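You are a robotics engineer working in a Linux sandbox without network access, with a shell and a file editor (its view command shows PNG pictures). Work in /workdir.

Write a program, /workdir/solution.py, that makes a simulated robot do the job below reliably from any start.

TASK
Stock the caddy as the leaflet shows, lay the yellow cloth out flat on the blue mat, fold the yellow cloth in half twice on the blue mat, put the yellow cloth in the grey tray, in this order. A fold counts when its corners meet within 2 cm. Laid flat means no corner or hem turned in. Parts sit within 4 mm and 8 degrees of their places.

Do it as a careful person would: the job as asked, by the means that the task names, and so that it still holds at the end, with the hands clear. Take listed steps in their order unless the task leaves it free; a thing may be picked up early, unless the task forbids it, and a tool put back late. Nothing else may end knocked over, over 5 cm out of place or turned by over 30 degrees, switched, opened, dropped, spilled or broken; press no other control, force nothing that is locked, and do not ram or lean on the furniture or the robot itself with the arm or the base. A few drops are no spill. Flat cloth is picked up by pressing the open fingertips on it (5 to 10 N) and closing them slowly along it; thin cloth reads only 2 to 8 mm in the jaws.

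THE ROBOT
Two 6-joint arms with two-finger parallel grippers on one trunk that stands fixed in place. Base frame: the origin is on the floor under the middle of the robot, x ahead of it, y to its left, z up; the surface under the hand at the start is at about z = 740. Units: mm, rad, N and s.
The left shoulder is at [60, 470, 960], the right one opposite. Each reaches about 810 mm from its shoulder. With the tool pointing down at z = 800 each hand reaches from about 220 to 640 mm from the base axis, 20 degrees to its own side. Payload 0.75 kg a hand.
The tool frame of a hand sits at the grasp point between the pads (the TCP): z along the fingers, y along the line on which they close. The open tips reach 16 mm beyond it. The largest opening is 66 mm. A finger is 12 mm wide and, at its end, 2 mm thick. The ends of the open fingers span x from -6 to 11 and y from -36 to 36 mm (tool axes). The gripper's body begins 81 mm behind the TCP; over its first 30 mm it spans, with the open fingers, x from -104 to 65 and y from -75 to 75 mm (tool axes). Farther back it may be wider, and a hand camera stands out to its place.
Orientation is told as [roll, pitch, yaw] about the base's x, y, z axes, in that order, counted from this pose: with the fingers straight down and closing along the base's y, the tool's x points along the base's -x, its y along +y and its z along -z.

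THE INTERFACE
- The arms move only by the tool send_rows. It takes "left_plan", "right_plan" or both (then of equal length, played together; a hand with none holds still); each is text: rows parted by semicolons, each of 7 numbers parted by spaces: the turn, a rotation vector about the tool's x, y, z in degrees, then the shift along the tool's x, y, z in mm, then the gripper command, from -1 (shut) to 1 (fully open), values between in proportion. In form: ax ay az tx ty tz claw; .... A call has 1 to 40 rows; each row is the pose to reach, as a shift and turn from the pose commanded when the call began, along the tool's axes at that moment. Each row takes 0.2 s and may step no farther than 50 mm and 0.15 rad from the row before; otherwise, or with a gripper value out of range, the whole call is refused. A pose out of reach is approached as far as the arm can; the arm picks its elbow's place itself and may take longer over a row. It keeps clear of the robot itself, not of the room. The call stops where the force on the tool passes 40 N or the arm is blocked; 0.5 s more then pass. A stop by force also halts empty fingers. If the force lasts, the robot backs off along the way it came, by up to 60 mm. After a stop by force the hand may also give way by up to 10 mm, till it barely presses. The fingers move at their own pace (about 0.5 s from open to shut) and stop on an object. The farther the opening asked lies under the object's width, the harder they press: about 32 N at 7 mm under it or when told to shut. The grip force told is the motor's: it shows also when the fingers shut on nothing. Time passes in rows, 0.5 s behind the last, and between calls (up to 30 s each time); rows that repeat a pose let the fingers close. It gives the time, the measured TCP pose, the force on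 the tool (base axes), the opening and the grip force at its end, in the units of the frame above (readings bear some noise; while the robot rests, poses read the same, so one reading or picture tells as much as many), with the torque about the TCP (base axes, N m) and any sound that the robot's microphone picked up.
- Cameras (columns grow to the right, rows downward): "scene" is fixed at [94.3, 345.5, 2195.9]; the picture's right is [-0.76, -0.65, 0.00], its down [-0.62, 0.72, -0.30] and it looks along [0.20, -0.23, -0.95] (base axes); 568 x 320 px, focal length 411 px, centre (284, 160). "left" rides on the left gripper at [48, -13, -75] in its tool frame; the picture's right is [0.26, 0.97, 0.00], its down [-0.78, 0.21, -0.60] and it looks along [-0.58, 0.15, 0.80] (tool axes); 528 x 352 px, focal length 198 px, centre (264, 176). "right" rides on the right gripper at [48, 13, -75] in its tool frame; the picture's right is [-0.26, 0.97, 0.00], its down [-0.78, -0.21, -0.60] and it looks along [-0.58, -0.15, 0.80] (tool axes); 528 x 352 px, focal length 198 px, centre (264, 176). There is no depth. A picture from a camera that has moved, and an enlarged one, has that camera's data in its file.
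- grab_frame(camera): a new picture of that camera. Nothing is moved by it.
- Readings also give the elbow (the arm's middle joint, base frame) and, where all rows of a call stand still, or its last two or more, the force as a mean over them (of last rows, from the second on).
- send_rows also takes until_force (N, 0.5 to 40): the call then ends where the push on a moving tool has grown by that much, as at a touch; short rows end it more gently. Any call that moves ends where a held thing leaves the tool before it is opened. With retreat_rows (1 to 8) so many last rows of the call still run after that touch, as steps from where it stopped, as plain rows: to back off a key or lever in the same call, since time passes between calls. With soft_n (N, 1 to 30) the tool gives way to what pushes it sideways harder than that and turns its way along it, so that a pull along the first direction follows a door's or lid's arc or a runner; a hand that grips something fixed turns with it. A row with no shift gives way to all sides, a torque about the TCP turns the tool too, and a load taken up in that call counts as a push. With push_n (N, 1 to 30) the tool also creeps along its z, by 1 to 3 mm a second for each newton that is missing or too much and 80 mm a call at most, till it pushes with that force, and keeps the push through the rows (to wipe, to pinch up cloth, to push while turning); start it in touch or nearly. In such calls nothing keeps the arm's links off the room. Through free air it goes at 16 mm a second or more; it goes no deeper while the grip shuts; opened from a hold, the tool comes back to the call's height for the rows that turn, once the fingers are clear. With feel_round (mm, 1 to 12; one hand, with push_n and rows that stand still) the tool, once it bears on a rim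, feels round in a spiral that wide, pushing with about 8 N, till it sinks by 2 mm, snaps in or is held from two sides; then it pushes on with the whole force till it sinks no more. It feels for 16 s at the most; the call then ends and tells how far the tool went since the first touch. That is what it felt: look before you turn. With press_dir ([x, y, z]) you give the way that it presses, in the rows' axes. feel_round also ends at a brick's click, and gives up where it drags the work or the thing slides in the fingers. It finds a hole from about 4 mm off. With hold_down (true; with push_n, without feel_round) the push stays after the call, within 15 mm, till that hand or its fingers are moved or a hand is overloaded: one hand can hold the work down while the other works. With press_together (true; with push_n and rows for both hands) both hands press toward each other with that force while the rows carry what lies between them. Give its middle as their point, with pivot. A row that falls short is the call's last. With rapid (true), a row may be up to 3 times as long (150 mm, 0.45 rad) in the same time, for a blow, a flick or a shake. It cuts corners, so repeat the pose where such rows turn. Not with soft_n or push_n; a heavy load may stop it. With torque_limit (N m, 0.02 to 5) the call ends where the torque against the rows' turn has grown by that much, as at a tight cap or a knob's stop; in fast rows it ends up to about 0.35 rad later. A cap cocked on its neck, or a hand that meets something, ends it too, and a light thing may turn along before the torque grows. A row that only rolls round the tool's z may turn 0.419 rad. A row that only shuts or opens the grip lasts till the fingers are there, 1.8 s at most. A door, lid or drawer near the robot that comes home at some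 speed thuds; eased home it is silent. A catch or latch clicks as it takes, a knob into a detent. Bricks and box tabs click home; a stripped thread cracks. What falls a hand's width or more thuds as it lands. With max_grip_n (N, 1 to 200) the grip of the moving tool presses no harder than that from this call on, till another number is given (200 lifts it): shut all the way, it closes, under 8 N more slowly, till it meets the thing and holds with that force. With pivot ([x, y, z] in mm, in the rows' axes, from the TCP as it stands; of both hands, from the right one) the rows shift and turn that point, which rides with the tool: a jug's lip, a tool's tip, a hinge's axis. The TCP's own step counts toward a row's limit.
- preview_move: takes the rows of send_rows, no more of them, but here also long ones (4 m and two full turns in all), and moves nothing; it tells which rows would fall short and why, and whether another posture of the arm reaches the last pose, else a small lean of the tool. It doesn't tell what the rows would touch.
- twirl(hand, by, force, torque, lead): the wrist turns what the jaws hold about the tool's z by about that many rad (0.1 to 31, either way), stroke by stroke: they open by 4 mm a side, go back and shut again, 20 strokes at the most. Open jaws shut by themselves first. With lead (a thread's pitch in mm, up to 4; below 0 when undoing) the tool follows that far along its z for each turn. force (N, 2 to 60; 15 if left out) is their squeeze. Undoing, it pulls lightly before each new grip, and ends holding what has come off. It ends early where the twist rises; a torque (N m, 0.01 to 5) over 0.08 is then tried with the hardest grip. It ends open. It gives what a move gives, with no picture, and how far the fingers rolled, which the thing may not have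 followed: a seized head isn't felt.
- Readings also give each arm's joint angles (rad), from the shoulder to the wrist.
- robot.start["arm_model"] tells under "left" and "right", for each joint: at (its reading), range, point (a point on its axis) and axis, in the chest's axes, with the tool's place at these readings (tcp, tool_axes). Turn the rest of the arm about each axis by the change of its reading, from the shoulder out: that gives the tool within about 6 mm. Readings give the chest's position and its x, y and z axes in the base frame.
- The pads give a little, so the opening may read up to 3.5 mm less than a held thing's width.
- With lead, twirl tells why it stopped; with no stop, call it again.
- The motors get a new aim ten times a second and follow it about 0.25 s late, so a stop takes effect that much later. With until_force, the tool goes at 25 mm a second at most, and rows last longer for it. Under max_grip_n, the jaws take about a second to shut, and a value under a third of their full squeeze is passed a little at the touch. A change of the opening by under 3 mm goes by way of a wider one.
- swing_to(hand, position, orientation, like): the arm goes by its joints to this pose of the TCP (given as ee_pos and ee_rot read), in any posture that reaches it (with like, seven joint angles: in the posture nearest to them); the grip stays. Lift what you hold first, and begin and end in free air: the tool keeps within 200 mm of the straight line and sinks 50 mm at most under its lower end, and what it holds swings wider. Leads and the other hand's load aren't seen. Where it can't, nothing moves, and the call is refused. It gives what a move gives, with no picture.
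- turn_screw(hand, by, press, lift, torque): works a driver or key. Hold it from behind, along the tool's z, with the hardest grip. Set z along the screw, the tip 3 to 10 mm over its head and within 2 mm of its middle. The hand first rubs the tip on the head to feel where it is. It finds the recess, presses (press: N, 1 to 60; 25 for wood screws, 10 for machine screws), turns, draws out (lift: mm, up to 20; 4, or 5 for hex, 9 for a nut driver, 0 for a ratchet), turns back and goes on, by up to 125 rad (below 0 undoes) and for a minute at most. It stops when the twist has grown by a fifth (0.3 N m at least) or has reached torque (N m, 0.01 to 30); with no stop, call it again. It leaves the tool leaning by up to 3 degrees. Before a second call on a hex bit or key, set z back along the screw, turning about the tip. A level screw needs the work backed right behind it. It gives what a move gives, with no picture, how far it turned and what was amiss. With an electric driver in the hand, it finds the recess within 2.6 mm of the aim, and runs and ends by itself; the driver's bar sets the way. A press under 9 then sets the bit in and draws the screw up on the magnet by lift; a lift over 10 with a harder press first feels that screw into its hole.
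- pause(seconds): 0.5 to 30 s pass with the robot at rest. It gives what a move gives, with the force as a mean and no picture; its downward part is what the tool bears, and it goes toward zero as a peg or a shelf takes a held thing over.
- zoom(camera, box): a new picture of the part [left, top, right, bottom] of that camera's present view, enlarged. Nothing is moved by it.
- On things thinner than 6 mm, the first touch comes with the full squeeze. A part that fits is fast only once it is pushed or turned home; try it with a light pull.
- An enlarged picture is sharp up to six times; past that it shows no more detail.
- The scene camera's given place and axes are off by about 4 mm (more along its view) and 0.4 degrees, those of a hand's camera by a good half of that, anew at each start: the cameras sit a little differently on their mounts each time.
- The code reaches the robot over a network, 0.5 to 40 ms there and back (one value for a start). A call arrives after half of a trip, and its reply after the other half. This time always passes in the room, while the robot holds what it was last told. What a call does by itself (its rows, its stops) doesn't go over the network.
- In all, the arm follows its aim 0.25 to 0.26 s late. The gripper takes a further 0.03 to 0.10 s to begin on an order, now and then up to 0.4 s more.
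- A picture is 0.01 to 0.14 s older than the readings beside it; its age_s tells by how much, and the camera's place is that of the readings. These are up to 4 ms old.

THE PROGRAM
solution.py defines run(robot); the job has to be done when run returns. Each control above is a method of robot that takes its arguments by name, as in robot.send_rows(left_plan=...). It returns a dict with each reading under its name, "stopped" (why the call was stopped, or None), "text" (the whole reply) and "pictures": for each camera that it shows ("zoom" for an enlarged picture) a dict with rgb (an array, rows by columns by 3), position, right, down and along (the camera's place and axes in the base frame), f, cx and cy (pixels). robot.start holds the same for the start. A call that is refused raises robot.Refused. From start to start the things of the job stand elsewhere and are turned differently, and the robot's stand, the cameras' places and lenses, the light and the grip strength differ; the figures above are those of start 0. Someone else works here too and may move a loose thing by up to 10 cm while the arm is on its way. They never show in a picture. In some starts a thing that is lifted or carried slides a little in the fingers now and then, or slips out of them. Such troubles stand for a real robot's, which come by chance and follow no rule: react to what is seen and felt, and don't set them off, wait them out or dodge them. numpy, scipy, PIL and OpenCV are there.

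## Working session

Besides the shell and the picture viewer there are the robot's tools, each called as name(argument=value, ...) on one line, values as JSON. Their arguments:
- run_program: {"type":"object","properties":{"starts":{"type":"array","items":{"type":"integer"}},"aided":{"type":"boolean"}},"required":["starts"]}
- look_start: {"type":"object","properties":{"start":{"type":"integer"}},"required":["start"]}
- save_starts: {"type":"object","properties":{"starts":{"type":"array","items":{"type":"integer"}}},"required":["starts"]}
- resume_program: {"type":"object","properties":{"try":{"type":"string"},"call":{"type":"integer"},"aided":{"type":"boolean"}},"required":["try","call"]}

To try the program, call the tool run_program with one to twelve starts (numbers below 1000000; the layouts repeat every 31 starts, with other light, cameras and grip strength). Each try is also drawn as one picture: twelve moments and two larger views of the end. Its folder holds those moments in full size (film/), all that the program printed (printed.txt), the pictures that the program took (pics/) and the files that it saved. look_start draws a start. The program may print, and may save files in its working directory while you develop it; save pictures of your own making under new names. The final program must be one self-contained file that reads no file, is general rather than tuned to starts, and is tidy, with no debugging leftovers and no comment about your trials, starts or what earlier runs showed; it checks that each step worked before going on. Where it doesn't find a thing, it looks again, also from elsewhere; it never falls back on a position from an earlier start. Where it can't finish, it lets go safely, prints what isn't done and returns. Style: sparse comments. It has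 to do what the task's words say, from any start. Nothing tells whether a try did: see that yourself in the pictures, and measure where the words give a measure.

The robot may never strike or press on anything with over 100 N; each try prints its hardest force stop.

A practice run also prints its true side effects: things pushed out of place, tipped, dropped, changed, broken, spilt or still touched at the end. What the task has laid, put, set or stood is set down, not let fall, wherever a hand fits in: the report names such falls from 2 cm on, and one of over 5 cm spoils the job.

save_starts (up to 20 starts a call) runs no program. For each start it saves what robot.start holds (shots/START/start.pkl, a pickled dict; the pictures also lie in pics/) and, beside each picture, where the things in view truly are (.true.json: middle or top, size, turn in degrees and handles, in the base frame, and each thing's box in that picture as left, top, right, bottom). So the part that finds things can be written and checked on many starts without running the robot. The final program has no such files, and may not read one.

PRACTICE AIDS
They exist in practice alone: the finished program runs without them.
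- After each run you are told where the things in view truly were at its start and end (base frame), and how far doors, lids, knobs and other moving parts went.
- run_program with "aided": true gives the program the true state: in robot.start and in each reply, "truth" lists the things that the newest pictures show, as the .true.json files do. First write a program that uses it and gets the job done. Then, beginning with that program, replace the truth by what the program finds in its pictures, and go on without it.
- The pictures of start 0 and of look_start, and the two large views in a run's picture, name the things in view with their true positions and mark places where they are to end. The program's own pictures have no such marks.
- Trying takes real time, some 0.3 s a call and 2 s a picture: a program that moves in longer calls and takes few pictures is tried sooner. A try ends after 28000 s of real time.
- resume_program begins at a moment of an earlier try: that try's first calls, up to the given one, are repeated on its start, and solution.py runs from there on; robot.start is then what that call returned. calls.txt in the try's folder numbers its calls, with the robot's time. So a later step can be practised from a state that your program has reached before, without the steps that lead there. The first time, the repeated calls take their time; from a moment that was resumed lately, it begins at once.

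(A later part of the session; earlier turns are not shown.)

```bash
cd /workdir && cat src/stock.py && cat src/fold.py && cat src/exp24.py
```

```text
# ---------------------------------------------------------------- stocking the caddy

class Slipped(Exception):
    pass


class Stocker(Worker):
    SPINS = np.radians(np.arange(-165, 166, 15))

    def __init__(self, body, world):
        super().__init__(body, world)
        self.arm, self.caddy = body.left, world.caddy

    def best(self, options, gap, ignore):
        """Of these (tool pose, pose to come from, cost), the one within reach that leaves the hand most room."""
        arm, chosen, merit = self.arm, None, -np.inf
        for T, before, cost in sorted(options, key=lambda o: o[2]):
            if 15 - cost > merit and arm.reaches(T) and arm.reaches(before):
                cost += 12 * max(0, .7 - arm.joints(T)[4])
                room = min(self.room(arm, blend(T, before, t), gap, ignore) for t in (0, .5, 1))
                room = min(room, 15, np.vstack(arm.shape(T, gap, 0))[:, 2].min() - TABLE)
                if room > 1 and room - cost > merit:
                    chosen, merit = T, room - cost
        note('best', ignore[0].name, merit)
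        return chosen

    def grasp_for(self, part, gap, back, *ignore):
        p = apply(part.pose, part.grip_at * UP)
        poses = [(leaning(p, self.arm.bearing(p) + spin, lean), 2 * abs(spin) + 9 * abs(lean))
                 for spin in self.SPINS for lean in np.arange(-.9, 1.25, .1) if lean * np.cos(spin) > -.35]
        return self.best([(T, drawn_back(T, back), cost) for T, cost in poses], gap, [part, *ignore])

    def clear_way_to(self, part, gap, back):
        nearer = [p for p in self.world.parts if not p.stocked and norm(p.xy - part.xy) < 230
                  and norm(p.xy - self.arm.shoulder[:2]) < norm(part.xy - self.arm.shoulder[:2])]
        if not nearer:
            raise Failed('the hand cannot get at the %s' % part.name)
        other = min(nearer, key=lambda p: (self.grasp_for(part, gap, back, p) is None, norm(p.xy - part.xy)))
        if self.pick(other):
            self.stand_aside(other, part.xy)

    def holds(self, part):
        return abs(self.arm.gap - 2 * part.radius + 1.5) < 6

    def pick(self, part):
        """Take the standing part. False if it was not where it had been seen, or not caught."""
        arm, body, world = self.arm, self.body, self.world
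        gap, back = min(OPEN, 2 * part.radius + 22), part.height - part.grip_at + TIP + 18
        T = self.grasp_for(part, gap, back)
        if T is None:
            self.clear_way_to(part, gap, back)
            return False
        self.travel(arm, drawn_back(T, back), opening=OPEN)
        self.refresh([world.look(arm.side), self.overview()])
        if norm(part.xy - T[:2, 3]) > 12:
            return False
        world.loosen(part.slot, [3, 3, 0, 0, 0, 0])
        if not world.fit(world.zoom(arm.side, apply(part.pose, part.hull(10))), part, .4):
            self.seek(part)
            return False
        T = pose(apply(part.pose, part.grip_at * UP), T[:3, :3])
        body.move(arm, drawn_back(T, back - 14), opening=gap, speed=70)
        for z in (12, 0):
            body.correct(arm)
            body.move(arm, drawn_back(T, z), speed=90)
            note('down', arm.tool[:3, 3] - arm.goal[:3, 3], arm.force)
            if arm.tool[2, 3] - T[2, 3] > z + 9:
                body.move(arm, drawn_back(T, back))
                return False
        body.jaws([arm], 2 * part.radius + 5)
        body.jaws([arm], max(0, 2 * part.radius - 14))
        note('closed', arm.gap)
        if not self.holds(part):
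            body.jaws([arm], gap)
            body.move(arm, drawn_back(T, back))
            return False
        world.put(part, inv(arm.tool) @ part.pose, [1.5, 1.5, 1, .03, .03, 1e-4], arm)
        body.move(arm, shifted(T, 25 * UP), speed=70, rest=1)
        self.check_hold(part)
        return True

    def check_hold(self, part):
        """See how the part lies in the fingers; how far its foot has moved there since the last look."""
        world, before = self.world, part.local()
        if not self.holds(part):
            raise Slipped
        view = world.zoom(self.arm.side, apply(part.pose, part.hull(14)[:24]))
        for spread in (1, 5):
            world.loosen(part.slot, spread * np.array([1, 1, 1.5, .02, .02, 0]))
            if world.fit(view, part, .55 if spread == 1 else .4):
                break
        note('hold', (inv(before) @ part.local())[:3, 3], np.degrees(rotvec((inv(before) @ part.local())[:3, :3])), self.arm.gap)
        return norm(part.local()[:3, 3] - before[:3, 3])

    def standing_at(self, part, foot, like):
        """The tool pose nearest to `like` that holds the part upright with its foot there."""
        axis = (like @ part.local())[:3, 2]
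        R = rot(unit(np.cross(axis, UP)) * np.arccos(np.clip(axis[2], -1, 1))) @ like[:3, :3]
        return pose(foot - R @ part.local()[:3, 3], R)

    def release_for(self, part, foot):
        arm = self.arm
        turn = arm.bearing(foot) - heading(arm.tool[:, 1]) + np.pi / 2
        poses = [(self.standing_at(part, foot, pose(R=rot(0, 0, turn + spin)) @ arm.tool), 2 * abs(spin))
                 for spin in self.SPINS]
        return self.best([(T, shifted(T, 55 * UP), cost) for T, cost in poses], min(OPEN, 2 * part.radius + 10), [part])

    def let_go(self, part):
        arm, body = self.arm, self.body
        self.world.put(part, pose(part.pose[:3, 3]))
        body.jaws([arm], min(OPEN, 2 * part.radius + 10))
        body.move(arm, shifted(arm.goal, (part.pose[2, 3] + part.height + 18 - tips(arm.goal)[2]) * UP), speed=90)
        body.jaws([arm], OPEN)

    def stand_aside(self, part, away_from=(0, 0)):
        """Set the part down on a free spot within easy reach, to take it anew."""
        arm, world = self.arm, self.world
        spots = [np.array([x, y]) for x in range(290, 600, 30) for y in range(0, 580, 30)
                 if norm(np.subtract((x, y), away_from)) > 240]
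        for xy in sorted(spots, key=lambda s: norm(s - part.xy)):
            foot = at(xy, world.ground(xy))
            if 300 < norm(xy - arm.shoulder[:2]) < 540 and world.clearance(foot + part.hull()) > 45 \
                    and len({world.ground(xy + d[:2] * (part.radius + 6)) for d in ring(8)}) == 1:
                T = self.release_for(part, foot)
                if T is not None:
                    self.travel(arm, shifted(T, 25 * UP), speed=170)
                    self.check_hold(part)
                    self.body.move(arm, self.standing_at(part, foot + 9 * UP, T), speed=50)
                    self.body.correct(arm)
                    self.body.move(arm, self.standing_at(part, foot - 2 * UP, T), speed=30)
                    return self.let_go(part)
        raise Failed('there is no room to set the %s down' % part.name)

    def sight_caddy(self, part):
        """Measure the caddy from the hand. False if it had to be looked for."""
        world, caddy = self.world, self.caddy
        view = world.look(self.arm.side)
        world.loosen(caddy.slot, [2, 2, .3, .002, .002, .015])
        found = world.fit(view, caddy, .5) is not False
        if not found and not self.locate(caddy, [view, self.overview()], caddy.xy):
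            self.seek(caddy)
        self.refresh([view], part)
        return found

    def insert(self, part):
        """Put the held part into its hole. False if it is still in the hand."""
        arm, body, caddy = self.arm, self.body, self.caddy
        depth = caddy.height - caddy.FLOOR
        T = self.release_for(part, caddy.seat(part))
        if T is None or T[2, 2] > -.85:
            self.stand_aside(part)
            return True

        def lower(height, aside=(0, 0), **options):
            body.move(arm, *(self.standing_at(part, caddy.seat(part) + at(d, height), T)
                             for d in np.reshape(aside, (-1, 2))), **options)
            if not self.holds(part):
                raise Slipped
            note('lower', height, part.pose[:3, 3] - caddy.seat(part), np.degrees(part.pose[:2, 2]), arm.force, arm.way)
            return part.pose[:3, 3] - caddy.seat(part)

        self.travel(arm, shifted(T, (depth + 60) * UP), speed=170)
        self.check_hold(part)
        if not self.sight_caddy(part):
            return False
        lower(depth + 18, speed=90, rest=1)
        body.correct(arm)
        self.check_hold(part)
        if not self.sight_caddy(part):
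            return False
        for height, share in ((11, .8), (7, .6), (3.5, .5)):
            lower(depth + height, speed=30)
            body.correct(arm, share=share)
        miss = lower(depth - 7, speed=25)
        for reach in (1.2, 2.5):
            if miss[2] > depth - 3.5:
                miss = lower(depth - 7, np.vstack([ring(8)[:, :2] * reach, (0, 0)]), speed=30)
        if miss[2] > depth - 3.5:
            lower(depth + 25, speed=60)
            return False
        miss = lower(-2, speed=45)
        if miss[2] > 2:
            miss = lower(-4, np.vstack([ring(6)[:, :2] * 1.2, (0, 0)]), speed=30)
        self.let_go(part)
        return True

    def sits(self, part):
        """Whether the hand camera shows the part down in its hole."""
        world, caddy = self.world, self.caddy
        self.sight_caddy(part)
        if norm(part.xy - caddy.seat(part)[:2]) > 15:
            return False
        world.put(part, pose(caddy.seat(part)), [.5, .5, 6, .02, .02, 1e-4])
        view = world.zoom(self.arm.side, apply(part.pose, part.hull(12)))
        fitted = world.fit(view, part, .35)
        note('sits', part.pose[:3, 3] - caddy.seat(part))
        return fitted and norm(part.pose[:3, 3] - caddy.seat(part)) < 4

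    def stock(self, part):
        for _ in range(10):
            try:
                if (part.holder or self.pick(part)) and self.insert(part) and self.sits(part):
                    part.stocked = True
                    return
            except Slipped:
                note('SLIPPED', self.body.reply['text'][:300])
                self.world.put(part, None)
                self.body.jaws([self.arm], OPEN)
                self.seek(part)
        raise Failed('the %s did not go into the caddy' % part.name)


# ---------------------------------------------------------------- folding

HALF = 141.


class Flap:
    """The held half of a fold, with the corners it is to land on and the wings that the jaws leave beside them.

    Both are told for the left hand first. `away` points from the corners to the crease."""

    def __init__(self, arms, corners, wings, away, share):
        self.arms, self.corners, self.wings, self.away, self.share = arms, np.array(corners), wings, away, share
        self.span = norm(np.subtract(*(tips(arm.goal)[:2] for arm in arms)))

    def paths(self, *track):
        """The fingertips' points for a track of (distance from the corners, height)."""
        chord = self.corners[0] - self.corners[1]
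        across, spare = unit(chord), norm(chord) - self.span - sum(self.wings)
        away = perp(across) * np.sign(perp(across) @ self.away)
        right = self.corners[1] + (self.wings[1] + self.share * spare) * across
        return {arm: [at(right + s * across + on * away, MAT_TOP + z) for on, z in track]
                for arm, s in zip(self.arms, (self.span, 0))}


class Folder(Spreader):

    def sight_corners(self, flap, within):
        """See where the corners of the half that lies on the mat are, by what all three cameras show of its edges."""
        away, middle = flap.away, flap.corners.mean(0) + HALF / 2 * flap.away
        views = [self.world.zoom('scene', at(middle, TABLE) + ring(12) * 220)] + [self.world.look(h) for h in HANDS]
        shape = Shape(views, middle, 220)
        show(self, shape, True)  # DEV
        if not shape.found or len(shape.facing(-away)) < 40:
            note('corners NONE')
            return
        point, across = line_through(shape.facing(-away))
        places, misses = (flap.corners - point) @ across, {}
        for k, side in enumerate(unit(flap.corners - flap.corners[::-1])):
            edge = shape.facing(side) - point
            edge = edge[abs(edge @ away - 45) < 40]
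            if len(edge) > 15:
                misses[k] = np.median(edge[(edge @ away).argsort()[:45]] @ across) - places[k]
        usual = np.mean(list(misses.values()) or 0)
        seen = point + np.outer(places + [misses.get(k, usual) for k in (0, 1)], across)
        note('corners', seen.round().tolist(), 'guess', flap.corners.round(), len(shape.facing(-away)), list(misses))
        if norm(seen - flap.corners).max() < within:
            flap.corners = seen

    def land(self, flap, lag, within, upright):
        """Cloth that is lowered while it is carried on as far stays where it lands, and ends `lag` beyond that slope's foot."""
        for heights, within in (([80], within), ([50, 25], 22)):
            state(self.world, self.arms, 'mid')  # DEV
            self.body.correct(*self.arms, share=.6)
            self.sight_corners(flap, within)
            if not self.lead(flap.paths(*((z + lag, z) for z in heights)), upright=upright, level=-flap.away, speed=80):
                return False
        state(self.world, self.arms, 'end'); keep(end=([a.tool for a in self.arms], flap.away, flap.corners, dict(PAR)))  # DEV
        return True

    @staticmethod
    def wings(shape, plan):
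        return np.array([abs(grip.ways[0] @ (shape.corner(k) - grip.xy)) for k, (grip, _) in zip((1, 2), plan.values())])

    def first_fold(self, shape, extra):
        """Hang the cloth by its near hem, trail its lower half to the left and lay the held half back on it."""
        plan = self.plan_pinch(shape.hem_grips(*shape.ends[1:3], extra))
        if not (plan and self.pinch(plan, 9 + 2 * extra)):
            return
        state(self.world, plan, 'up')  # DEV
        middle, angle = self.site(polygon(DIAGONALS * [HALF, SIDE + 20] / 2), [(np.pi / 2 + a, c) for a, c in SLIGHT_TURNS],
                                  [[(-40, 175), (50, -120)], [(70, -130), (-50, 185)]])
        away, length, lag = toward(angle), SIDE - 28, PAR['lag1'] + .8 * extra
        corners = [middle - HALF / 2 * away + s * SIDE / 2 * perp(away) for s in (1, -1)]
        flap = Flap(self.arms, corners, self.wings(shape, plan) + [3, -3], away, .5)
        turn = wrap(heading(perp(away)) - heading(np.subtract(*(grip.xy for grip, _ in plan.values()))))
        if (self.hoist(dict.fromkeys(plan, at(middle - (25 + HALF / 2) * away, MAT_TOP + length + 28)), turn)
                and self.lead(flap.paths((-17, length + 12), (55, length - 28), (110, length - 80), (160, 130), (HALF, 111)), speed=100)
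                and self.land(flap, lag, 90, True)):
            self.settle(plan, -away, 25 + lag, False, 3.5)
        self.put_down(plan)

    def has_both_layers(self, way):
        """A lower layer that is not caught either props the jaws open or stays lying behind the fingertips."""
        arm = self.body.right
        xy, classes = plan_view(self.world.look(arm.side), tips(arm.tool)[:2] - 23 * way, 14)
        behind = classes[abs((tips(arm.tool)[:2] - xy) @ way - 23) < 4]
        note('layers', arm.gap, (behind == YELLOW).sum(), (behind > 0).sum(), len(behind))
        return arm.gap < 5.6 and (behind == YELLOW).sum() <= .5 * (behind > 0).sum()

    def second_fold(self, shape, extra):
        """Take both layers at the strip's near end and turn them over onto its far end."""
        way, lag = unit([1, -1, -1, 1] @ shape.quad), PAR['lag2'] + .8 * extra
        plan = self.plan_pinch([shape.edge_grip(shape.ends[1] + 16, way, 31 + extra, 2.2, .15, 2),
                                shape.edge_grip(shape.ends[2] - 18, way, 31 + extra, 2.2, .15, 3)])
        if not (plan and self.pinch(plan, 9 + 2 * extra)):
            return
        state(self.world, plan, 'up'); note('gaps', [a.gap for a in plan])  # DEV
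        flap = Flap(self.arms, [shape.corner(0), shape.corner(3)], self.wings(shape, plan), -way, 0)
        if not self.has_both_layers(way):
            note('PUT BACK')
            self.settle(plan, -way, 31 + extra, False, 3.5)
        elif (self.lead(flap.paths((222, 46), (186, 80), (150, 112), (131, 119)), upright=False, speed=100)
              and self.land(flap, lag, 35, False)):
            self.settle(plan, way, 25 + lag, True, 6.5)
        self.put_down(plan)

    def into_tray(self, shape, crease):
        """Take the folded cloth by its last crease and draw it, crease first, over the rim. Where the crease then faces."""
        arm, tray = self.body.right, self.world.tray
        outward, way = (max((toward(angle + k * np.pi / 2) for k in range(4)), key=lambda d: d @ aim)
                        for angle, aim in ((shape.angle, crease), (tray.yaw, tray.xy - self.world.mat.xy)))
        i = (unit(shape.points - shape.middle) @ outward).argmax()
        grip, turn = shape.edge_grip(i, -outward, 32, 2.2, .15, spare=14), wrap(heading(way) - heading(outward))
        spins = [(wrap(attitude(T)[0] - arm.bearing(grip.xy)), T) for T, _ in self.pinch_options(arm, grip)]
        options = [T for spin, T in spins if abs(spin + turn + arm.bearing(grip.xy) - arm.bearing(tray.xy)) < 2.3]
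        if not options or not self.pinch({arm: (grip, options[0])}, 16):
            return crease
        state(self.world, [arm], 'up')  # DEV
        reach, yaw = tips(arm.goal)[:2] - shape.middle, attitude(arm.goal)[0]
        gate = tray.xy - np.clip((tray.xy - shape.middle) @ way, 0, 215) * way
        ahead, left = turned(reach, turn), norm(tray.xy - gate)
        if self.lead({arm: [at(shape.middle + t * (gate - shape.middle) + turned(reach, t * turn), MAT_TOP + 18 + 16 * t ** 3)
                            for t in np.arange(1, 9) / 8]}, turn, speed=90):
            state(self.world, [arm], 'gate')  # DEV
            self.lead({arm: [at(tray.xy + ahead + (6 - share * left) * way, MAT_TOP + z)
                             for share, z in ((.85, 50), (.4, 50), (.2, 38), (0, 20))]}, speed=70)
        state(self.world, [arm], 'laid')  # DEV
        crease = turned(outward, attitude(arm.goal)[0] - yaw)
        self.release([arm])
        return crease
BASE=dict(rounds=13,lag1=2,lag2=10)
def closeups(f,s,ks,tag):
    a=f.body.right
    for k in ks:
        p=s.quad[k];p=at(p-toward(a.bearing(p))*85,MAT_TOP+55)
        f.travel(a,a.tips_at(p),opening=OPEN);f.world.zoom('right',at(s.quad[k],MAT_TOP+10)+ring(8)*60);keep(close=tag)
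@logged
def run(robot):
    PAR.update(BASE);np.random.seed(int(abs(robot.start['left_ee_pos'][0]*977+robot.start['right_ee_pos'][1]*131)));ch=np.random.choice
    b=Body(robot);w=World(b);k=Stocker(b,w)
    k.survey()
    for p in w.parts:
        note('==',p.name,b.reply['time_s']);k.stock(p)
    k.park(b.left);k.calibrate(b.right);k.seek(w.tray);dump(w)
    f=Folder(b,w);s=f.see(w.mat.xy+[100,-200],380)
    note('===== flatten',b.reply['time_s'])
    s=f.flatten(s);rep(w,s,'flat')
    for fn,tag,a,ks in ((f.first_fold,'fold1',250,[3]),(f.second_fold,'fold2',185,[3])):
        for extra in (0,5,9):
            fn(s,extra);s=f.see();rep(w,s,tag)
            if s.area<a*a: break
        closeups(f,s,ks,tag)
    f.into_tray(s,np.array([-1,0]));s=f.see(w.tray.xy+[0,100]);rep(w,s,'tray');note('in',w.tray.beyond(s.points).max(),s.middle-w.tray.xy)
```

```bash
cd /workdir && sed -n 1,300p src/cloth.py
```

```text
# ---------------------------------------------------------------- the cloth

SIDE = 280.
WING = 22
PRESS = 13.
SLIGHT_TURNS = [(angle, 60 * abs(angle)) for angle in np.arange(-.3, .31, .1)]
DIAGONALS = np.array([[1., 1.], [-1., 1.], [-1., -1.], [1., -1.]])


def turned(points, angle):
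    return np.asarray(points, float) @ rot(0, 0, angle)[:2, :2].T


def polygon(corners):
    return np.linspace(corners, np.roll(corners, 1, 0), 6, endpoint=False).reshape(-1, 2)


def line_through(points):
    """A point on the line that fits them, and its direction."""
    return cv2.fitLine(np.float32(points), cv2.DIST_L1, 0, .01, .01).reshape(2, 2).astype(float)[::-1]


def plan_view(view, middle, half):
    """The bench points of a millimetre grid and their colour classes, 0 where they are hidden."""
    steps, world = np.arange(-half, half), view.world
    xy = np.stack(np.meshgrid(steps, steps), -1) + np.round(middle)
    classes = view.read(view.classes, view.project(np.dstack([xy, np.full(xy.shape[:2], MAT_TOP + 3)])))
    for thing in [world.caddy] + world.parts:
        shade = shadow(view.pose()[:3, 3], apply(thing.pose, thing.hull(3)))
        cv2.fillConvexPoly(classes, cv2.convexHull(np.int32(shade - xy[0, 0])), 0)
    return xy, classes


def shadow(eye, X):
    return eye[:2] + (X - eye)[:, :2] * (eye[2] - TABLE) / np.maximum(eye[2] - X[:, 2:], 5)


class Shape:
    """The cloth's outline on the bench, anticlockwise, a point each millimetre."""

    def __init__(self, views, middle, half):
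        classes = 0
        for view in views:
            xy, shown = plan_view(view, middle, half)
            classes = np.where((classes == 0) | (shown & GROUND > 0), shown, classes)
        self.rgb = views[0].read(views[0].rgb, views[0].project(np.dstack([xy, 0 * shown + MAT_TOP + 3])))  # DEV
        mask = np.uint8((classes == YELLOW) & (xy[..., 0] > PLINTH[0] - 46))
        mask = cv2.morphologyEx(mask, cv2.MORPH_CLOSE, np.ones((3, 3), np.uint8))
        contours = cv2.findContours(mask, cv2.RETR_EXTERNAL, cv2.CHAIN_APPROX_NONE)[0]
        contour = max(contours, key=cv2.contourArea, default=None)
        self.origin, self.area = xy[0, 0], 0 if contour is None else cv2.contourArea(contour)
        self.found = self.area > 5000
        if not self.found:
            return
        self.mask = cv2.fillPoly(0 * mask, [contour], 1)
        u, v = contour[::-1, 0].T
        unseen = cv2.dilate(np.pad(np.uint8(classes == 0)[1:-1, 1:-1], 1, constant_values=1), np.ones((7, 7), np.uint8))
        self.hidden = xy[v, u][unseen[v, u] > 0]
        points = np.mean([np.roll(np.c_[u, v], k, 0) for k in range(-2, 3)], 0) + self.origin
        run = np.r_[0, np.cumsum(norm(np.diff(points, axis=0)))]
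        self.points = np.array([np.interp(np.arange(run[-1]), run, c) for c in points.T]).T
        middle, _, angle = cv2.minAreaRect(np.float32(self.points))
        self.middle, self.angle = np.array(middle), wrap(np.radians(angle), np.pi / 2)
        self.ends = (self.points @ turned(DIAGONALS, self.angle).T).argmax(0)
        self.quad = self.points[self.ends]
        self.sides = norm(np.roll(self.quad, -1, 0) - self.quad)

    def point(self, i):
        return self.points[np.asarray(i) % len(self.points)]

    def facing(self, outward):
        """The outline's points in plain view that lie on the side that faces this way."""
        points = self.points[self.inward(np.arange(len(self.points)), 8) @ outward < -.9]
        if len(self.hidden) and len(points):
            points = points[cKDTree(self.hidden).query(points)[0] > 5]
        return points[points @ outward > (self.points @ outward).max() - 45]

    def corner(self, k):
        """Where the two sides at a corner would meet."""
        i, along = self.ends[k], np.arange(30, 115)
        (p, u), (q, v) = line_through(self.point(i - along)), line_through(self.point(i + along))
        return p + u * ((q - p) @ perp(v)) / (u @ perp(v)) if abs(u @ v) < .6 else self.middle

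    def recess(self, k):
        return norm(self.points - self.corner(k)).min()

    def covers(self, xy):
        u, v = np.moveaxis(np.clip(np.int32(xy - self.origin), 0, len(self.mask) - 1), -1, 0)
        return self.mask[v, u] > 0

    def inward(self, i, span=22):
        return turned(unit(self.point(i + span) - self.point(i - span)), np.pi / 2)

    def angles(self, span):
        """The inner angle at each point in degrees, between the points that far before and after it."""
        after, before = (np.roll(self.points, k, 0) - self.points for k in (-span, span))
        return np.degrees(heading(before.T) - heading(after.T)) % 360

    def vertices(self):
        angles = (self.angles(12) + self.angles(25) + self.angles(45)) / 3
        least = np.min([np.roll(angles, k) for k in range(-15, 16)], 0)
        return np.flatnonzero((angles == least) & (angles < 150))

    def corner_grip(self, i, extra=0.):
        """A narrow pinch takes the top layer alone. Squeezed on the bias, cloth shears instead of rising."""
        angle, inward = self.angles(35)[i], self.inward(i)
        xy = self.point(i) + (np.interp(angle, [45, 80, 105, 130], [17, 17, 17, 15]) + extra) * inward
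        opening = min(OPEN, np.interp(angle, [125, 145], [30, 56]) + 2 * extra)
        if 70 < angle < 135:
            return Grip(self, xy, [turned(inward, a) for a in (-.8, .8)], opening)
        return Grip(self, xy, [inward], opening, 1.2)

    def edge_grip(self, i, inward, deep, thickness, slack=.3, erect=1., spare=9.):
        """One finger stands on the bench before the edge; the other, raised by the cloth, gathers it from `deep` within."""
        return Grip(self, self.point(i) + (deep - spare) / 2 * inward, [perp(inward)], deep + spare, slack, thickness * inward, erect)

    def hem_grips(self, i, j, extra=0.):
        inward = perp(unit(self.point(j - WING) - self.point(i + WING)))
        return [self.edge_grip(k, inward, 29 + extra, 1.6) for k in (i + WING + int(extra), j - WING - int(extra))]

    def rucks(self):
        """About how many millimetres a hem is turned in or rucked up."""
        corners = np.array([self.corner(k) for k in range(4)])
        return max((SIDE - 4 - norm(corners - np.roll(corners, 1, 0)).min()) / 2, 1.5 * (SIDE - 3 - self.area ** .5))

    def flaw(self):
        return max(self.rucks(), *map(self.recess, range(4)))

    def hem_likeness(self, i, j):
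        """How much the outline from i on to j looks like one whole hem between two corners."""
        chord = self.point(j) - self.point(i)
        between = self.point(np.arange(i, j if j > i else j + len(self.points))) - self.point(i)
        bulge = (between @ -perp(unit(chord))).max()
        short = SIDE - 8 - norm(chord)
        angles = self.angles(25)[[i, j]]
        corners = .3 + .7 * np.exp(-((angles - 90) / np.where(angles > 90, 22, 45)) ** 2)
        return np.exp(-(short / (45 if short > 0 else 18)) ** 2 - (bulge / 30) ** 2) * corners.prod()


class Grip:
    """Where and how wide the fingertips take the cloth; they close across one of `ways`, give or take `slack`."""

    def __init__(self, shape, xy, ways, opening, slack=.45, step=np.zeros(2), erect=1.):
        self.shape, self.xy, self.ways, self.opening = shape, xy, ways, opening
        self.slack, self.step, self.erect = slack, step, erect

    @property
    def slide(self):
        """How the hand moves as it shuts. On several layers the inner finger stays put, lest it draw the top one."""
        return at(unit(self.step) * self.opening / 2, 0) if norm(self.step) > 2 else -2 * UP


def attitude(T, turn=0.):
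    """The tool's yaw and its lean as a level rotation vector, after a further turn about the upright."""
    lean = unit(np.cross(-UP, T[:3, 2])) * np.arccos(np.clip(-T[2, 2], -1, 1))
    return np.array([heading(rot(-lean) @ T[:3, 1]) - np.pi / 2 + turn, *turned(lean[:2], turn)])


def posed(fingertips, angles):
    return drawn_back(pose(fingertips, rot(*angles[1:], 0) @ rot(0, 0, angles[0]) @ DOWN), TIP)


def above(plan, height):
    return {arm: [shifted(T, height * UP)] for arm, (_, T) in plan.items()}


class Handler(Worker):
    """Pinches, carries and lays cloth."""

    def __init__(self, body, world):
        super().__init__(body, world)
        self.arms = [body.left, body.right]

    def out_of_sight(self, arm, area):
        """A pose in which the arm hides little of these bench points from the scene camera."""
        eye = np.array(self.body.robot.start['pictures']['scene']['position'])

        def cost(T):
            hidden = cKDTree(shadow(eye, np.vstack(arm.shape(T, OPEN)))).query(area)[0] < 45
            return hidden.sum() + norm(T[:3, 3] - arm.goal[:3, 3]) / 200

        places = [arm.shoulder[:2] + distance * toward(np.sign(arm.shoulder[1]) * turn)
                  for turn in np.arange(0, 1.3, .3) for distance in (270, 400, 520)]
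        return min((arm.pointing(at(xy, HIGH - 40)) for xy in places if -760 < xy[1] < 850), key=cost)

    def see(self, middle=None, half=290):
        """The cloth's shape, from the scene camera and, where that does not show it from above, from the hands."""
        world, middle = self.world, self.world.mat.xy if middle is None else middle
        area = middle + np.mgrid[-1:1:11j, -1:1:11j].reshape(2, -1).T * (half - 90)
        self.travel_all({arm: self.out_of_sight(arm, area) for arm in self.arms})
        for wider in (0, 110, 330):
            views = [world.zoom('scene', at(middle, TABLE) + ring(12) * (half + wider))]
            shape = Shape(views, middle, half + wider)
            if shape.found and norm(shape.points - middle).max() < half + wider - 6:
                break
        if unit(views[0].pose()[:3, 3] - at(middle, TABLE))[2] < .6:
            views = []
        for arm in self.arms[::-1]:
            if not (views and shape.found) or len(shape.hidden) > 3:
                out = ((shape.hidden.mean(0) if views else shape.middle) if shape.found else middle) - arm.shoulder[:2]
                p = at(arm.shoulder[:2] + unit(out) * np.clip(norm(out) - 20, 260, 490), HIGH + 20)
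                back = arm.goal
                self.travel(arm, arm.pointing(p, lean=-.2), opening=OPEN)
                views.append(world.look(arm.side))
                shape = Shape(views, middle, half + wider)
                self.travel(arm, back)
        show(self, shape)  # DEV
        if not shape.found:
            raise Failed('the yellow cloth was not found')
        return shape

    @staticmethod
    def apart(poses, gap):
        a, b = (np.vstack(arm.shape(T, gap, 1)) for arm, T in poses.items())
        return cKDTree(a).query(b, distance_upper_bound=60)[0].min()

    def touching(self, grip, yaw, lean):
        z = self.world.ground(grip.xy) + max(10 * np.sin(lean), -6 * np.sin(lean)) + norm(grip.step) / 2
        tilt = rot(at(-perp(grip.step) / grip.opening, 0))
        return drawn_back(pose(at(grip.xy, z), tilt) @ leaning((0, 0, 0), yaw, lean), TIP)

    def pinch_options(self, arm, grip):
        """Poses with both fingertips on the bench that close across the grip, cheapest first."""
        options, bearing = [], arm.bearing(grip.xy)
        offs, leans = np.arange(-grip.slack, grip.slack + .01, .15), np.arange(-.8, .81, .1)
        for way, side, off, lean in itertools.product(grip.ways, (0, np.pi), offs, leans):
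            spin = wrap(heading(way) + side + off - bearing)
            T = self.touching(grip, bearing + spin, lean)
            room = arm.reaches(T) and arm.joints(T)[4] > .4 and self.room(arm, T, grip.opening)
            if room > 5:
                options.append((T, 4 * abs(off) + 14 * off ** 2 + abs(spin) + (spin / 2) ** 6 + max(22 - room, 0) / 4
                                + grip.erect * (3 * abs(lean) + 10 * lean ** 2)))
        return sorted(options, key=lambda o: o[1])

    def plan_pinch(self, grips):
        """The cheapest way to take the grips, as {arm: (grip, pose)}, with the hands clear of each other."""
        if len(grips) == 1:
            choices = [(cost, {arm: (grips[0], T)}) for arm in self.arms for T, cost in self.pinch_options(arm, grips[0])[:1]]
            return min(choices, key=lambda c: c[0], default=(0, None))[1]
        best, plan = np.inf, None
        for pair in (grips, grips[::-1]):
            chord = unit(pair[0].xy - pair[1].xy)
            options = [self.pinch_options(arm, grip) for arm, grip in zip(self.arms, pair)] if chord[1] > -.3 else [[]]
            if not all(options):
                continue
            left, right = ([cKDTree(np.vstack(arm.shape(T, grip.opening, 1))) for T, _ in own]
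                           for arm, grip, own in zip(self.arms, pair, options))
            costs = np.add.outer(*([cost for _, cost in own] for own in options))
            for i, j in zip(*np.unravel_index(costs.argsort(None)[:6000], costs.shape)):
                if costs[i, j] < best and not left[i].count_neighbors(right[j], 26):
                    best, plan = costs[i, j], {arm: (grip, own[k][0]) for arm, grip, own, k in zip(self.arms, pair, options, (i, j))}
        if plan: note('plan', best, [(a.side, g.xy.round().tolist(), int(np.degrees(wrap(heading(T[:, 1]) - heading(perp(g.ways[0])), np.pi))), int(np.degrees(np.arccos(-T[2, 2] * .99999))), int(g.opening)) for a, (g, T) in plan.items()])  # DEV
        return plan

    def unmoved(self, arm, grip, tolerance):
        """Whether the hand's camera shows the cloth where the scene camera did."""
        xy, classes = plan_view(self.world.look(arm.side), grip.xy, 70)
        wrong = np.uint8(np.where(grip.shape.covers(xy), classes & GROUND > 0, classes == YELLOW))
        note('unmoved', cv2.distanceTransform(wrong, cv2.DIST_L2, 3).max())
        return cv2.distanceTransform(np.pad(wrong, 1), cv2.DIST_L2, 3).max() < tolerance

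    def nip(self, plan):
        """Press the open fingertips on the cloth and close them slowly."""
        body, opening = self.body, max(grip.opening for grip, _ in plan.values())
        body.follow(above(plan, 28), speed=80, opening=opening)
        body.correct(*plan)
        body.follow(above(plan, 2), speed=60)
        body.press({arm: [(arm.goal, force, opening) for force in (PRESS / 2, PRESS, PRESS)] for arm in plan})
        shares = [*np.linspace(0, 1, min(10, int(opening / 3.7)))[1:], 1]
        if not body.press({arm: [(shifted(arm.goal, t * grip.slide), PRESS, (1 - t) * opening) for t in shares]
                           for arm, (grip, _) in plan.items()}):
            note('STOPPED', body.reply['stopped'])
            body.jaws(plan, 0, 3, sink=1.)
        for arm in plan:
            arm.goal = shifted(arm.goal, (arm.tool[2, 3] - arm.goal[2, 3]) * UP)
        note('nipped', [arm.gap for arm in plan], [(tips(arm.tool) - tips(plan[arm][1])).round().tolist() for arm in plan], [a.force.round().tolist() for a in plan])

    def pinch(self, plan, tolerance):
        """Take the cloth at the planned grips and lift it a little. True if every hand caught it."""
        self.travel_all({arm: way[0] for arm, way in above(plan, 55).items()}, opening=OPEN)
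        if not all(self.unmoved(arm, grip, tolerance) for arm, (grip, _) in plan.items()):
            return False
        self.nip(plan)
        down = {arm: [shifted(arm.goal, 4 * UP)] for arm in plan}
        if self.holding(plan):
            self.body.follow({arm: [shifted(arm.goal, 20 * UP)] for arm in plan}, speed=80)
            if self.holding(plan):
                return True
        note('MISSED', [arm.gap for arm in plan])
        self.body.follow(down, speed=80)
        self.release(plan)
        return False

    @staticmethod
    def holding(arms):
        return all(arm.grips and arm.gap < 20 for arm in arms)

    def release(self, arms):
```

```bash
cd /workdir && sed -n 300,570p src/cloth.py; cat src/logger.py
```

```text
    def release(self, arms):
        self.body.jaws(arms, 56, 2, sink=-4.)
        self.body.follow({arm: [arm.within_reach(shifted(arm.goal, 45 * UP))] for arm in arms}, speed=90)

    def stroke(self, shape, corner, outward, deep):
        """Pin the cloth with one fingertip, that deep within a corner, while the other brushes out over it."""
        reach = min(deep + 8, OPEN)
        plan = self.plan_pinch([Grip(shape, corner + (reach / 2 - deep) * outward, [perp(outward)], reach, .3, .06 * reach * outward)])
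        for arm, (_, T) in (plan or {}).items():
            slide = T[:3, 1] * np.sign(T[:2, 1] @ outward) * (reach / 2 - 2)
            self.travel_all({arm: shifted(T, 35 * UP - slide)}, opening=4)
            self.body.correct(arm)
            self.body.move(arm, shifted(T, 2 * UP - slide), speed=60)
            self.body.press({arm: [(shifted(arm.goal, 1.2 * t * slide), 7, 4 + t * (reach - 4))
                                   for t in np.clip(np.arange(-3, 10) / 8, 0, 1)]})
            note('stroked', tips(arm.tool) - tips(arm.goal), arm.force, arm.gap)
            self.body.move(arm, arm.within_reach(shifted(T, 40 * UP)), speed=90)

    def trace(self, spots, way, rows):
        """Lead the fingertips through rows of (ahead of their spots, apart, height, downward force, opening)."""
        middle = np.mean(list(spots.values()), 0)
        paths = {arm: [at(p + row[0] * way + row[1] * unit(p - middle), MAT_TOP + row[2]) for row in rows]
                 for arm, p in spots.items()}
        ways = self.steer(paths, {arm: [attitude(arm.goal)] * len(rows) for arm in spots}, way)
        if not self.body.press({arm: [(T, *row[3:]) for T, row in zip(ways[arm], rows)] for arm in spots}):
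            note('STOPPED trace', self.body.reply['stopped'])
            self.body.follow({arm: [arm.within_reach(shifted(arm.goal, 30 * UP))] for arm in spots}, speed=90)

    def settle(self, arms, way, ahead, hooked, thickness=2.):
        """Let go of a hem that is to lie that far ahead along `way`, and press flat what the jaws have raised.

        A hem that is hooked back over the cloth is brushed forward first."""
        spots, run = {arm: tips(arm.goal)[:2] for arm in arms}, 28 * hooked
        if hooked:
            self.body.jaws(arms, 10)
            self.trace(spots, way, [(t * (ahead + 6), 0, 25 - 5 * t, 0, min(26, 10 + 40 * t)) for t in np.arange(1, 7) / 6]
                       + [(ahead + 8, 0, z, 0, 26) for z in (20, 35, 52)])
        else:
            self.release(arms)
        state(self.world, arms, 'let go')  # DEV
        for within, apart in ((28, 0), (13, 8)):
            self.trace(spots, way, [(ahead - within - back * run, apart, z, force, 4) for back, z, force in (
                (.5, 50, 0), (1, 46, 0), (1, 32, 0), (.5, 20, 0), (0, 10, 0), (0, thickness, 5), (0, thickness, 10),
                (0, thickness, 10), (0, 20, 0), (0, 45, 0))])
            state(self.world, arms, 'dabbed')  # DEV

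    def steer(self, paths, wanted, level=None):
        """Poses along the fingertips' paths, as near to the wanted attitudes as reach and room allow."""
        def strain(arm, off):
            T = posed(paths[arm][k], wanted[arm][k] + off)
            q, others = arm.joints(T), {**poses, arm: T}
            excess = [(norm(drawn_back(T, WRIST)[:3, 3] - arm.shoulder) - REACH + 8) / 2, 20 * (.42 - q[4]),
                      20 * (q[4] - 1.9), 20 * (abs(q[3]) - 1.85), 20 * (abs(q[5]) - 2.8), (22 - self.room(arm, T, 20)) / 3,
                      (MAT_TOP + 16 - np.vstack(arm.shape(T, 20, 0)[2:])[:, 2].min()) / 3,
                      (30 - self.apart(others, 20)) / 4 if len(paths) > 1 else 0]
            if level is not None:
                slope = T[2, 1] * np.sign(T[:2, 1] @ level)
                excess += [-20 * slope, 5 * (slope - .05)]
            return np.square(np.maximum(excess, 0)).sum() + 4 * norm(off) ** 2 + 8 * norm(off - before[arm]) ** 2

        offs, ways = {}, {arm: [] for arm in paths}
        for arm in paths:
            offs[arm] = wrap(attitude(arm.goal) - wanted[arm][0])
        for k in range(len(next(iter(paths.values())))):
            before = dict(offs)
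            poses = {arm: posed(paths[arm][k], wanted[arm][k] + offs[arm]) for arm in paths}
            for step, arm in itertools.product((.24, .16, .1, .06, .03), paths):
                offs[arm] = min(offs[arm] + step * np.r_[np.zeros((1, 3)), np.eye(3), -np.eye(3)],
                                key=lambda off: strain(arm, off))
                poses[arm] = posed(paths[arm][k], wanted[arm][k] + offs[arm])
            for arm in paths:
                ways[arm].append(arm.within_reach(poses[arm]))
        note('steer room', [int(min(self.room(a, T, 20) for T in w)) for a, w in ways.items()], 'apart', min(self.apart(dict(zip(ways, Ts)), 20) for Ts in zip(*ways.values())) if len(ways) > 1 else '', 'short', [int(max(norm(tips(T) - p) for T, p in zip(w, paths[a]))) for a, w in ways.items()], 'end', [np.degrees(a).astype(int).tolist() for a in offs.values()])
        return ways

    def lead(self, paths, turn=0., upright=True, wanted=None, level=None, **options):
        """Lead the fingertips through these points, turning by `turn` in all. False if the cloth got away."""
        wanted = wanted or {arm: [attitude(arm.goal, turn * (k + 1) / len(path)) * [1, not upright, not upright]
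                                  for k in range(len(path))] for arm, path in paths.items()}
        done = self.body.follow(self.steer(paths, wanted, level), **options)
        if not done: note('STOPPED', self.body.reply['stopped'], self.body.reply['text'][:150])  # DEV
        return done and self.holding(paths)

    def hoist(self, goals, turn, upright=True):
        """Raise the cloth, and turn it as it goes, till the fingertips are at their goals."""
        now = {arm: tips(arm.goal) for arm in goals}
        begin, end = np.mean(list(now.values()), 0), np.mean(list(goals.values()), 0)
        shares = np.arange(1, 8) / 7
        return self.lead({arm: [begin + (end - begin) * [t ** 2, t ** 2, min(1, 1.25 * t)]
                                + rot(0, 0, turn * t ** 1.5) @ (p - begin) for t in shares]
                          for arm, p in now.items()}, turn, upright, speed=200, rest=3)

    def stretch(self, most):
        """Part the hands until the cloth between them is taut, and ease it again; how far apart they then are."""
        left, right = (tips(arm.goal) for arm in self.arms)
        middle, along, span, lags = (left + right) / 2, unit(left - right), norm(left - right), []

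        def part():
            self.lead({arm: [middle + s * along * span / 2] for arm, s in zip(self.arms, (1, -1))}, speed=60)
            return norm(np.subtract(*(tips(arm.tool) for arm in self.arms)))

        while span < most and self.holding(self.arms):
            span = min(span + 14, most)
            lags.append(span - part())
            if lags[-1] > min(*lags, 2) + 9:
                span -= lags[-1] + 6
                part()
                break
        note('stretch', span, np.array(lags))
        return span

    def shake(self, arms):
        self.body.play({arm: [(shifted(arm.aim, [-back, 0, 0]), arm.opening) for back in (80, 0, 90, 0, 70, 10, 35, 10, 0, 0, 0)]
                        for arm in arms}, rapid=True)
        note('shake', 1, self.body.reply['stopped'])

    def lay(self, ends, way, length, run):
        """Trail the hanging cloth along `way`, touching down over `run`, till the fingertips are just above their ends."""
        track = [(47 - run - length, length + 14), (47 - length, length - 28),
                 *((lead - share * length, share * length) for lead, share in ((21, .7), (23, .45), (24, .25))), (0, 24)]
        paths = {arm: [at(end + s * way, MAT_TOP + z) for s, z in track] for arm, end in ends.items()}
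        return (self.lead({arm: [(tips(arm.goal) + path[0]) / 2 + 10 * UP, path[0] + 15 * UP] for arm, path in paths.items()}, speed=160)
                and self.lead(paths, speed=130))

    def put_down(self, arms):
        """Bring whatever the hands still hold down to the mat, and let go."""
        high = [arm for arm in arms if tips(arm.goal)[2] > MAT_TOP + 36]
        holders = [arm for arm in high if arm.grips]
        if high: note('PUT DOWN', [(a.side, a.gap) for a in high])  # DEV
        for arm in high:
            if not arm.grips:
                self.release([arm])
                self.travel(arm, arm.pointing(at(arm.shoulder[:2] + [300, 0], HIGH)))
        if holders:
            middle = np.mean([tips(arm.goal) for arm in holders], 0)
            track = [at(self.world.mat.xy + [-60, -30], middle[2]), at(self.world.mat.xy + [70, -50], MAT_TOP + 25)]
            self.lead({arm: [p + tips(arm.goal) - middle for p in np.linspace(*track, 4)] for arm in holders})
        shut = [arm for arm in arms if arm.opening < 3]
        if shut:
            self.release(shut)


class Spreader(Handler):
    def __init__(self, body, world):
        super().__init__(body, world)
        self.centre, self.angle = self.site(polygon(DIAGONALS * SIDE / 2), SLIGHT_TURNS,
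                                            [[(130, 130 * s), (-190, 130 * s)] for s in (1, -1)])
        self.held = []

    def site(self, rim, angles, wrists, strict=1.):
        """The middle and turn for cloth with this rim: on the mat, clear of caddy and tray, these wrists in reach."""
        world, steps, choices = self.world, np.arange(-150, 151, 6), []
        middles = np.stack(np.meshgrid(steps, steps), -1).reshape(-1, 1, 2) + world.mat.xy
        for angle, cost in angles:
            xy = middles + turned(rim, angle)
            cost = (cost + 3 * strict * np.maximum(world.mat.beyond(xy).max(1) + 18, 0)
                    + np.maximum(90 - world.caddy.beyond(xy).min(1), 0) ** 2 / 60
                    + np.maximum(35 - world.tray.beyond(xy).min(1), 0) ** 2 / 20 + norm(middles[:, 0] - [400, -30]) / 30)
            for arm, places in zip(self.arms, wrists):
                xy = middles + turned(places, angle)
                cost += (np.maximum(norm(xy - arm.shoulder[:2]) - 550, 0) ** 2 / 400
                         + np.maximum(PLINTH[0] + 64 - xy[..., 0], 0) ** 2 / 60
                         + np.maximum(70 - world.caddy.beyond(xy), 0) ** 2 / 100).sum(1)
            choices.append((cost.min(), middles[cost.argmin(), 0], angle))
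        note('site', *min(choices, key=lambda c: c[0]))
        return min(choices, key=lambda c: c[0])[1:]

    def trail(self, plan):
        """Lift the cloth by one point, shake it and lay it out on the mat behind that point."""
        (arm,), length = plan, 1.33 * SIDE
        way = unit([.45, -1]) if arm is self.body.right else unit([1, .25])
        end = self.centre + way * (205 if arm is self.body.right else 185)
        turn = np.clip(wrap(heading(-way) - heading(sum(plan[arm][0].ways))), -1.5, 1.5)
        self.held = [end]
        if self.hoist({arm: at(self.centre + [20, -20], MAT_TOP + length + 30)}, turn):
            self.shake(plan)
            self.lay({arm: end}, way, length, 55)

    def spread(self, plan, most, inward, overturn):
        """Lift the cloth by two points, draw it taut, shake it and lay it on the mat.

        Held by a hem it trails on its inward side or, to bring tucks out from under it, on the other."""
        chord, mat = np.subtract(*(grip.xy for grip, _ in plan.values())), self.world.mat
        if inward is None:
            end, angle = self.site(polygon([(0, 200), (-230, 0), (0, -200)]), SLIGHT_TURNS, [[(0, 185)], [(0, -185)]], .1)
            way = toward(angle)
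        else:
            angle = self.angle
            way = toward(angle) * np.sign(perp(chord) @ inward) * (-1 if overturn else 1)
            end = self.centre + way * (SIDE / 2 - 28)
        along = perp(toward(angle))
        if self.hoist(dict.fromkeys(plan, at([self.centre[0] + 15, end[1]], MAT_TOP + SIDE + 60)), wrap(heading(along) - heading(chord))):
            span = self.stretch(most)
            length = np.interp(span, [150, 250, 370], [SIDE + 25, SIDE - 14, .75 * SIDE]) if most else SIDE - 28
            first = mat.xy[0] - 205 if way[0] > 0 else min(mat.xy[0] + 160, 600)
            ends = {arm: end + s * along * span / 2 for arm, s in zip(self.arms, (1, -1))}
            self.held = list(ends.values())
            if self.holding(plan):
                self.shake(plan)
                if self.lay(ends, way, length, np.clip(abs(end[0] - first) - length + 47, 45, 130)) and not most:
                    self.settle(plan, way, 24, overturn)

    def moves(self, shape, weights):
        """What is worth lifting, the most promising first: a hem, a long chord or a single tip, and its outline points."""
        rated, share, vertices = [], shape.area / SIDE ** 2, shape.vertices()
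        fresh = {i: .7 if any(norm(shape.point(i) - p) < 60 for p in self.held) else 1 for i in vertices}
        for i, j in itertools.permutations(vertices, 2):
            span = norm(shape.point(i) - shape.point(j))
            if share > .36:
                rated.append((shape.hem_likeness(i, j) * fresh[i] * fresh[j], 'hem', [i, j]))
            if i < j and span > 240 and share < .72:
                rated.append((.1 * span / 400, 'chord', [i, j]))
        for i in vertices:
            merit = 300 + norm(shape.point(i) - shape.middle) - shape.angles(25)[i]
            rated.append((merit * fresh[i] / (8e3 if share < .72 else 8e4), 'tip', [i]))
        rated.sort(key=lambda move: -move[0] * weights[move[1]])
        note('moves', [(round(float(r[0]), 2), r[1], int(norm(shape.point(r[2][0]) - shape.point(r[2][-1])))) for r in rated[:3]], list(weights.values()))
        return [move[1:] for move in rated]

    def next_move(self, shape, weights, misses):
        extra, wide, moves = min(5 * misses, 12), shape.area > .72 * SIDE ** 2, self.moves(shape, weights)
        for kind, points in moves[misses // 2:] + moves:
            if kind == 'hem' and wide:
                plan = self.plan_pinch(shape.hem_grips(*points, extra))
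            else:
                plan = self.plan_pinch([shape.corner_grip(i, extra + 3 * (kind == 'tip')) for i in points])
            if plan:
                inward = perp(np.subtract(*shape.point(points[::-1]))) if kind == 'hem' else None
                return kind, plan, (0 if wide else 1.35 * SIDE, inward)
        raise Failed('the hands cannot get at the cloth')

    def well_placed(self, shape):
        return (self.world.mat.beyond(shape.quad).max() < 4 and abs(shape.angle) < .4
                and self.plan_pinch(shape.hem_grips(*shape.ends[1:3])))

    def smooth_corners(self, shape):
        blunt = [k for k in range(4) if shape.recess(k) > 7]
        for k in blunt:
            self.stroke(shape, shape.corner(k), unit(shape.corner(k) - shape.middle), max(40, 2 * shape.recess(k) + 14))
        return self.see() if blunt else shape

    def flatten(self, shape):
        best, misses, near_flat = 0, 0, 0
        for _ in range(PAR['rounds']):
            tell_flaw(self, shape)  # DEV
            limit = min(7 + 3 * near_flat, 16)
            if shape.rucks() < limit and self.well_placed(shape):
                before = shape  # DEV
                shape = self.smooth_corners(shape)
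                if shape is not before: note('DO', 'stroke'); tell_flaw(self, shape)  # DEV
                if shape.flaw() < limit + 1:
                    return shape
            if not .65 * best < shape.area < min(1.1 * best, .75 * SIDE ** 2):
                best, weights = shape.area, dict(hem=1., chord=1., tip=1.)
            kind, plan, how = self.next_move(shape, weights, misses)
            if not self.pinch(plan, 60 if misses else 22):
                misses += 1
            else:
                overturn = kind == 'hem' and not how[0] and np.random.rand() < .6
                note('DO', kind + 'F' * int(overturn) + 'n' * int(how[0] > 0))
                misses, near_flat = 0, near_flat + (shape.rucks() < 25)
                weights[kind] *= .3
                if kind == 'tip':
                    best = 0
                    self.trail(plan)
                else:
                    self.spread(plan, *how, overturn)
                self.put_down(plan)
            shape = self.see()
        raise Failed('the cloth could not be laid flat')
import pickle as _pk, time as _tm, traceback as _tb
LOG = []
NOTES = []
def note(*a):
    NOTES.append('[%d] ' % len(LOG) + ' '.join(np.array2string(x, precision=2, suppress_small=True, max_line_width=200).replace('\n', '') if isinstance(x, np.ndarray) else '%.2f' % x if isinstance(x, float) else str(x) for x in a))
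def keep(**k):
    if LOG: LOG[-1].setdefault('extra', {}).update(k)
class Logged:
    def __init__(s, r):
        s._r = r; s.start = r.start; s.Refused = r.Refused
    def __getattr__(s, n):
        def f(**k):
            t = _tm.time()
            try:
                a = getattr(s._r, n)(**k)
            except s.Refused as e:
                LOG.append(dict(call=n, args=k, reply={'refused': str(e)}, real=0)); raise
            LOG.append(dict(call=n, args=k, reply={x: y for x, y in a.items() if x != 'pictures'}, real=_tm.time() - t))
            return a
        return f
def logged(main):
    def run(robot):
        t = _tm.time()
        _pk.dump({k: v for k, v in robot.start.items() if k != 'pictures'}, open('start.pkl', 'wb'))
        try:
            main(Logged(robot))
        except Exception:
            note(_tb.format_exc()); print(_tb.format_exc().split('\n')[-2])
        note('real', _tm.time() - t, 'cpu', _tm.process_time())
        _pk.dump(LOG, open('log.pkl', 'wb')); open('notes.txt', 'w').write('\n'.join(NOTES) + '\n')
    return run
def snap(view, world, tag):
    im = np.clip(view.rgb, 0, 255).astype(np.uint8)
    im[view.classes == 0] = im[view.classes == 0] // 2 + np.uint8([70, 0, 70])
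    for (x, y), g in zip(*world.debug): cv2.circle(im, (int(x * 16), int(y * 16)), 20, (0, 255, 0) if g else (255, 0, 0), -1, cv2.LINE_AA, 4)
    SNAPS.append((len(LOG), tag, im))
    if len(SNAPS) > 300: SNAPS.pop(0)
SNAPS = []
SHOWN = []
def show(k, s, outline=False):
    im = np.clip(s.rgb, 0, 255).astype(np.uint8).copy()
    c = [t for t in LOG[-1]['reply'].get('truth', []) if t['name'] == 'yellow cloth']
    if c:
        C = np.array(c[0]['own_corners']); m = [t for t in k.body.robot.start['truth'] if t['name'] == 'blue mat'] or [t for t in LOG[-1]['reply']['truth'] if t['name'] == 'blue mat']
        C[:, :2] += k.world.mat.xy - m[0]['top'][:2]; s.true = C
        if not outline: note('cloth', C.astype(int), c[0]['lies_open'], c[0]['top_z'], 'area', s.area ** .5, norm(C - np.roll(C, 1, 0)).astype(int))
        for j, p in enumerate(C): cv2.circle(im, tuple(int(v) for v in p[:2] - s.origin), 5, [(255, 0, 0), (0, 255, 0), (255, 0, 255), (0, 255, 255)][j], 1)
    if outline and s.found: cv2.polylines(im, [np.int32(s.points - s.origin)], True, (255, 255, 255))
    im = np.ascontiguousarray(im.transpose(1, 0, 2)[::-1, ::-1, ::-1])
    cv2.putText(im, str(len(LOG)), (40, 60), 0, .7, (255, 255, 255), 2)
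    cv2.imwrite('top_%03d.png' % len(LOG), im)
def dump(w, name='world.pkl'):
    _pk.dump((w.x, w.P, [(t.base, t.stocked) for t in w.things], w.gains), open(name, 'wb'))
def resumed(robot, run):
    import json
    d = '/workdir/runs/' + run; now = robot.start
    robot.start = _pk.load(open(d + '/start.pkl', 'rb'))
    robot.start['pictures'] = {c: dict(json.load(open(f'{d}/pics/000_{c}.json')), rgb=cv2.imread(f'{d}/pics/000_{c}.png')) for c in ('scene', 'left', 'right')}
    b = Body(robot); w = World(b)
    w.x[:], w.P, B, w.gains = _pk.load(open(d + '/world.pkl', 'rb'))
    for t, x in zip(w.things, B): t.base, t.stocked = x if isinstance(x, tuple) else (x, False)
    b.take(robot.pause(seconds=.5))
    for a in b.arms.values(): b.swing(a, a.tool)
    return b, w, 'left_ee_pos' in now
def closeup(w, a, r=55):
    w.zoom(a.side, tips(a.tool) + ring(8) * r)
    c = [t for t in LOG[-1]['reply'].get('truth', []) if t['name'] == 'yellow cloth']
    if c:
        m = [t for t in w.body.robot.start['truth'] if t['name'] == 'blue mat']
        C = np.array(c[0]['own_corners']) + at(w.mat.xy - m[0]['top'][:2], 0) - tips(a.tool)
        note('corner-tip', a.side, C[norm(C).argmin()].round())
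def variant(first):
    import glob, os
    return sum(int(os.path.basename(d)[:3]) >= first for d in glob.glob('/workdir/runs/*') if os.path.exists(d + '/notes.txt'))
def corners(w):
    c = [t for t in LOG[-1]['reply'].get('truth', []) if t['name'] == 'yellow cloth']
    m = [t for t in w.body.robot.start['truth'] if t['name'] == 'blue mat']
    return np.array(c[0]['own_corners']) + at(w.mat.xy - m[0]['top'][:2], 0) if c else np.zeros((4, 3))
def state(w,arms,tag): note(tag,'tips',[tips(a.tool).round().astype(int).tolist() for a in arms],'C',corners(w).round().astype(int).tolist())
PAR = {}
def rep(w, s, tag):
    C = corners(w); D = C - np.roll(C, 1, 0)
    note('=====', tag, '3d', norm(D).round(), 'xy', norm(D[:, :2]).round(), 'diag', norm(C[:2] - C[2:]).round(), 'sides', s.sides.round(), 'ang', s.angles(14)[s.ends].round(), 'area', s.area ** .5)
def tell_flaw(f, s): note('flaw', s.rucks(), s.sides.round(), np.array([s.recess(k) for k in range(4)]).round(), 'over', f.world.mat.beyond(s.quad).max(), (s.middle - f.centre).round())
```

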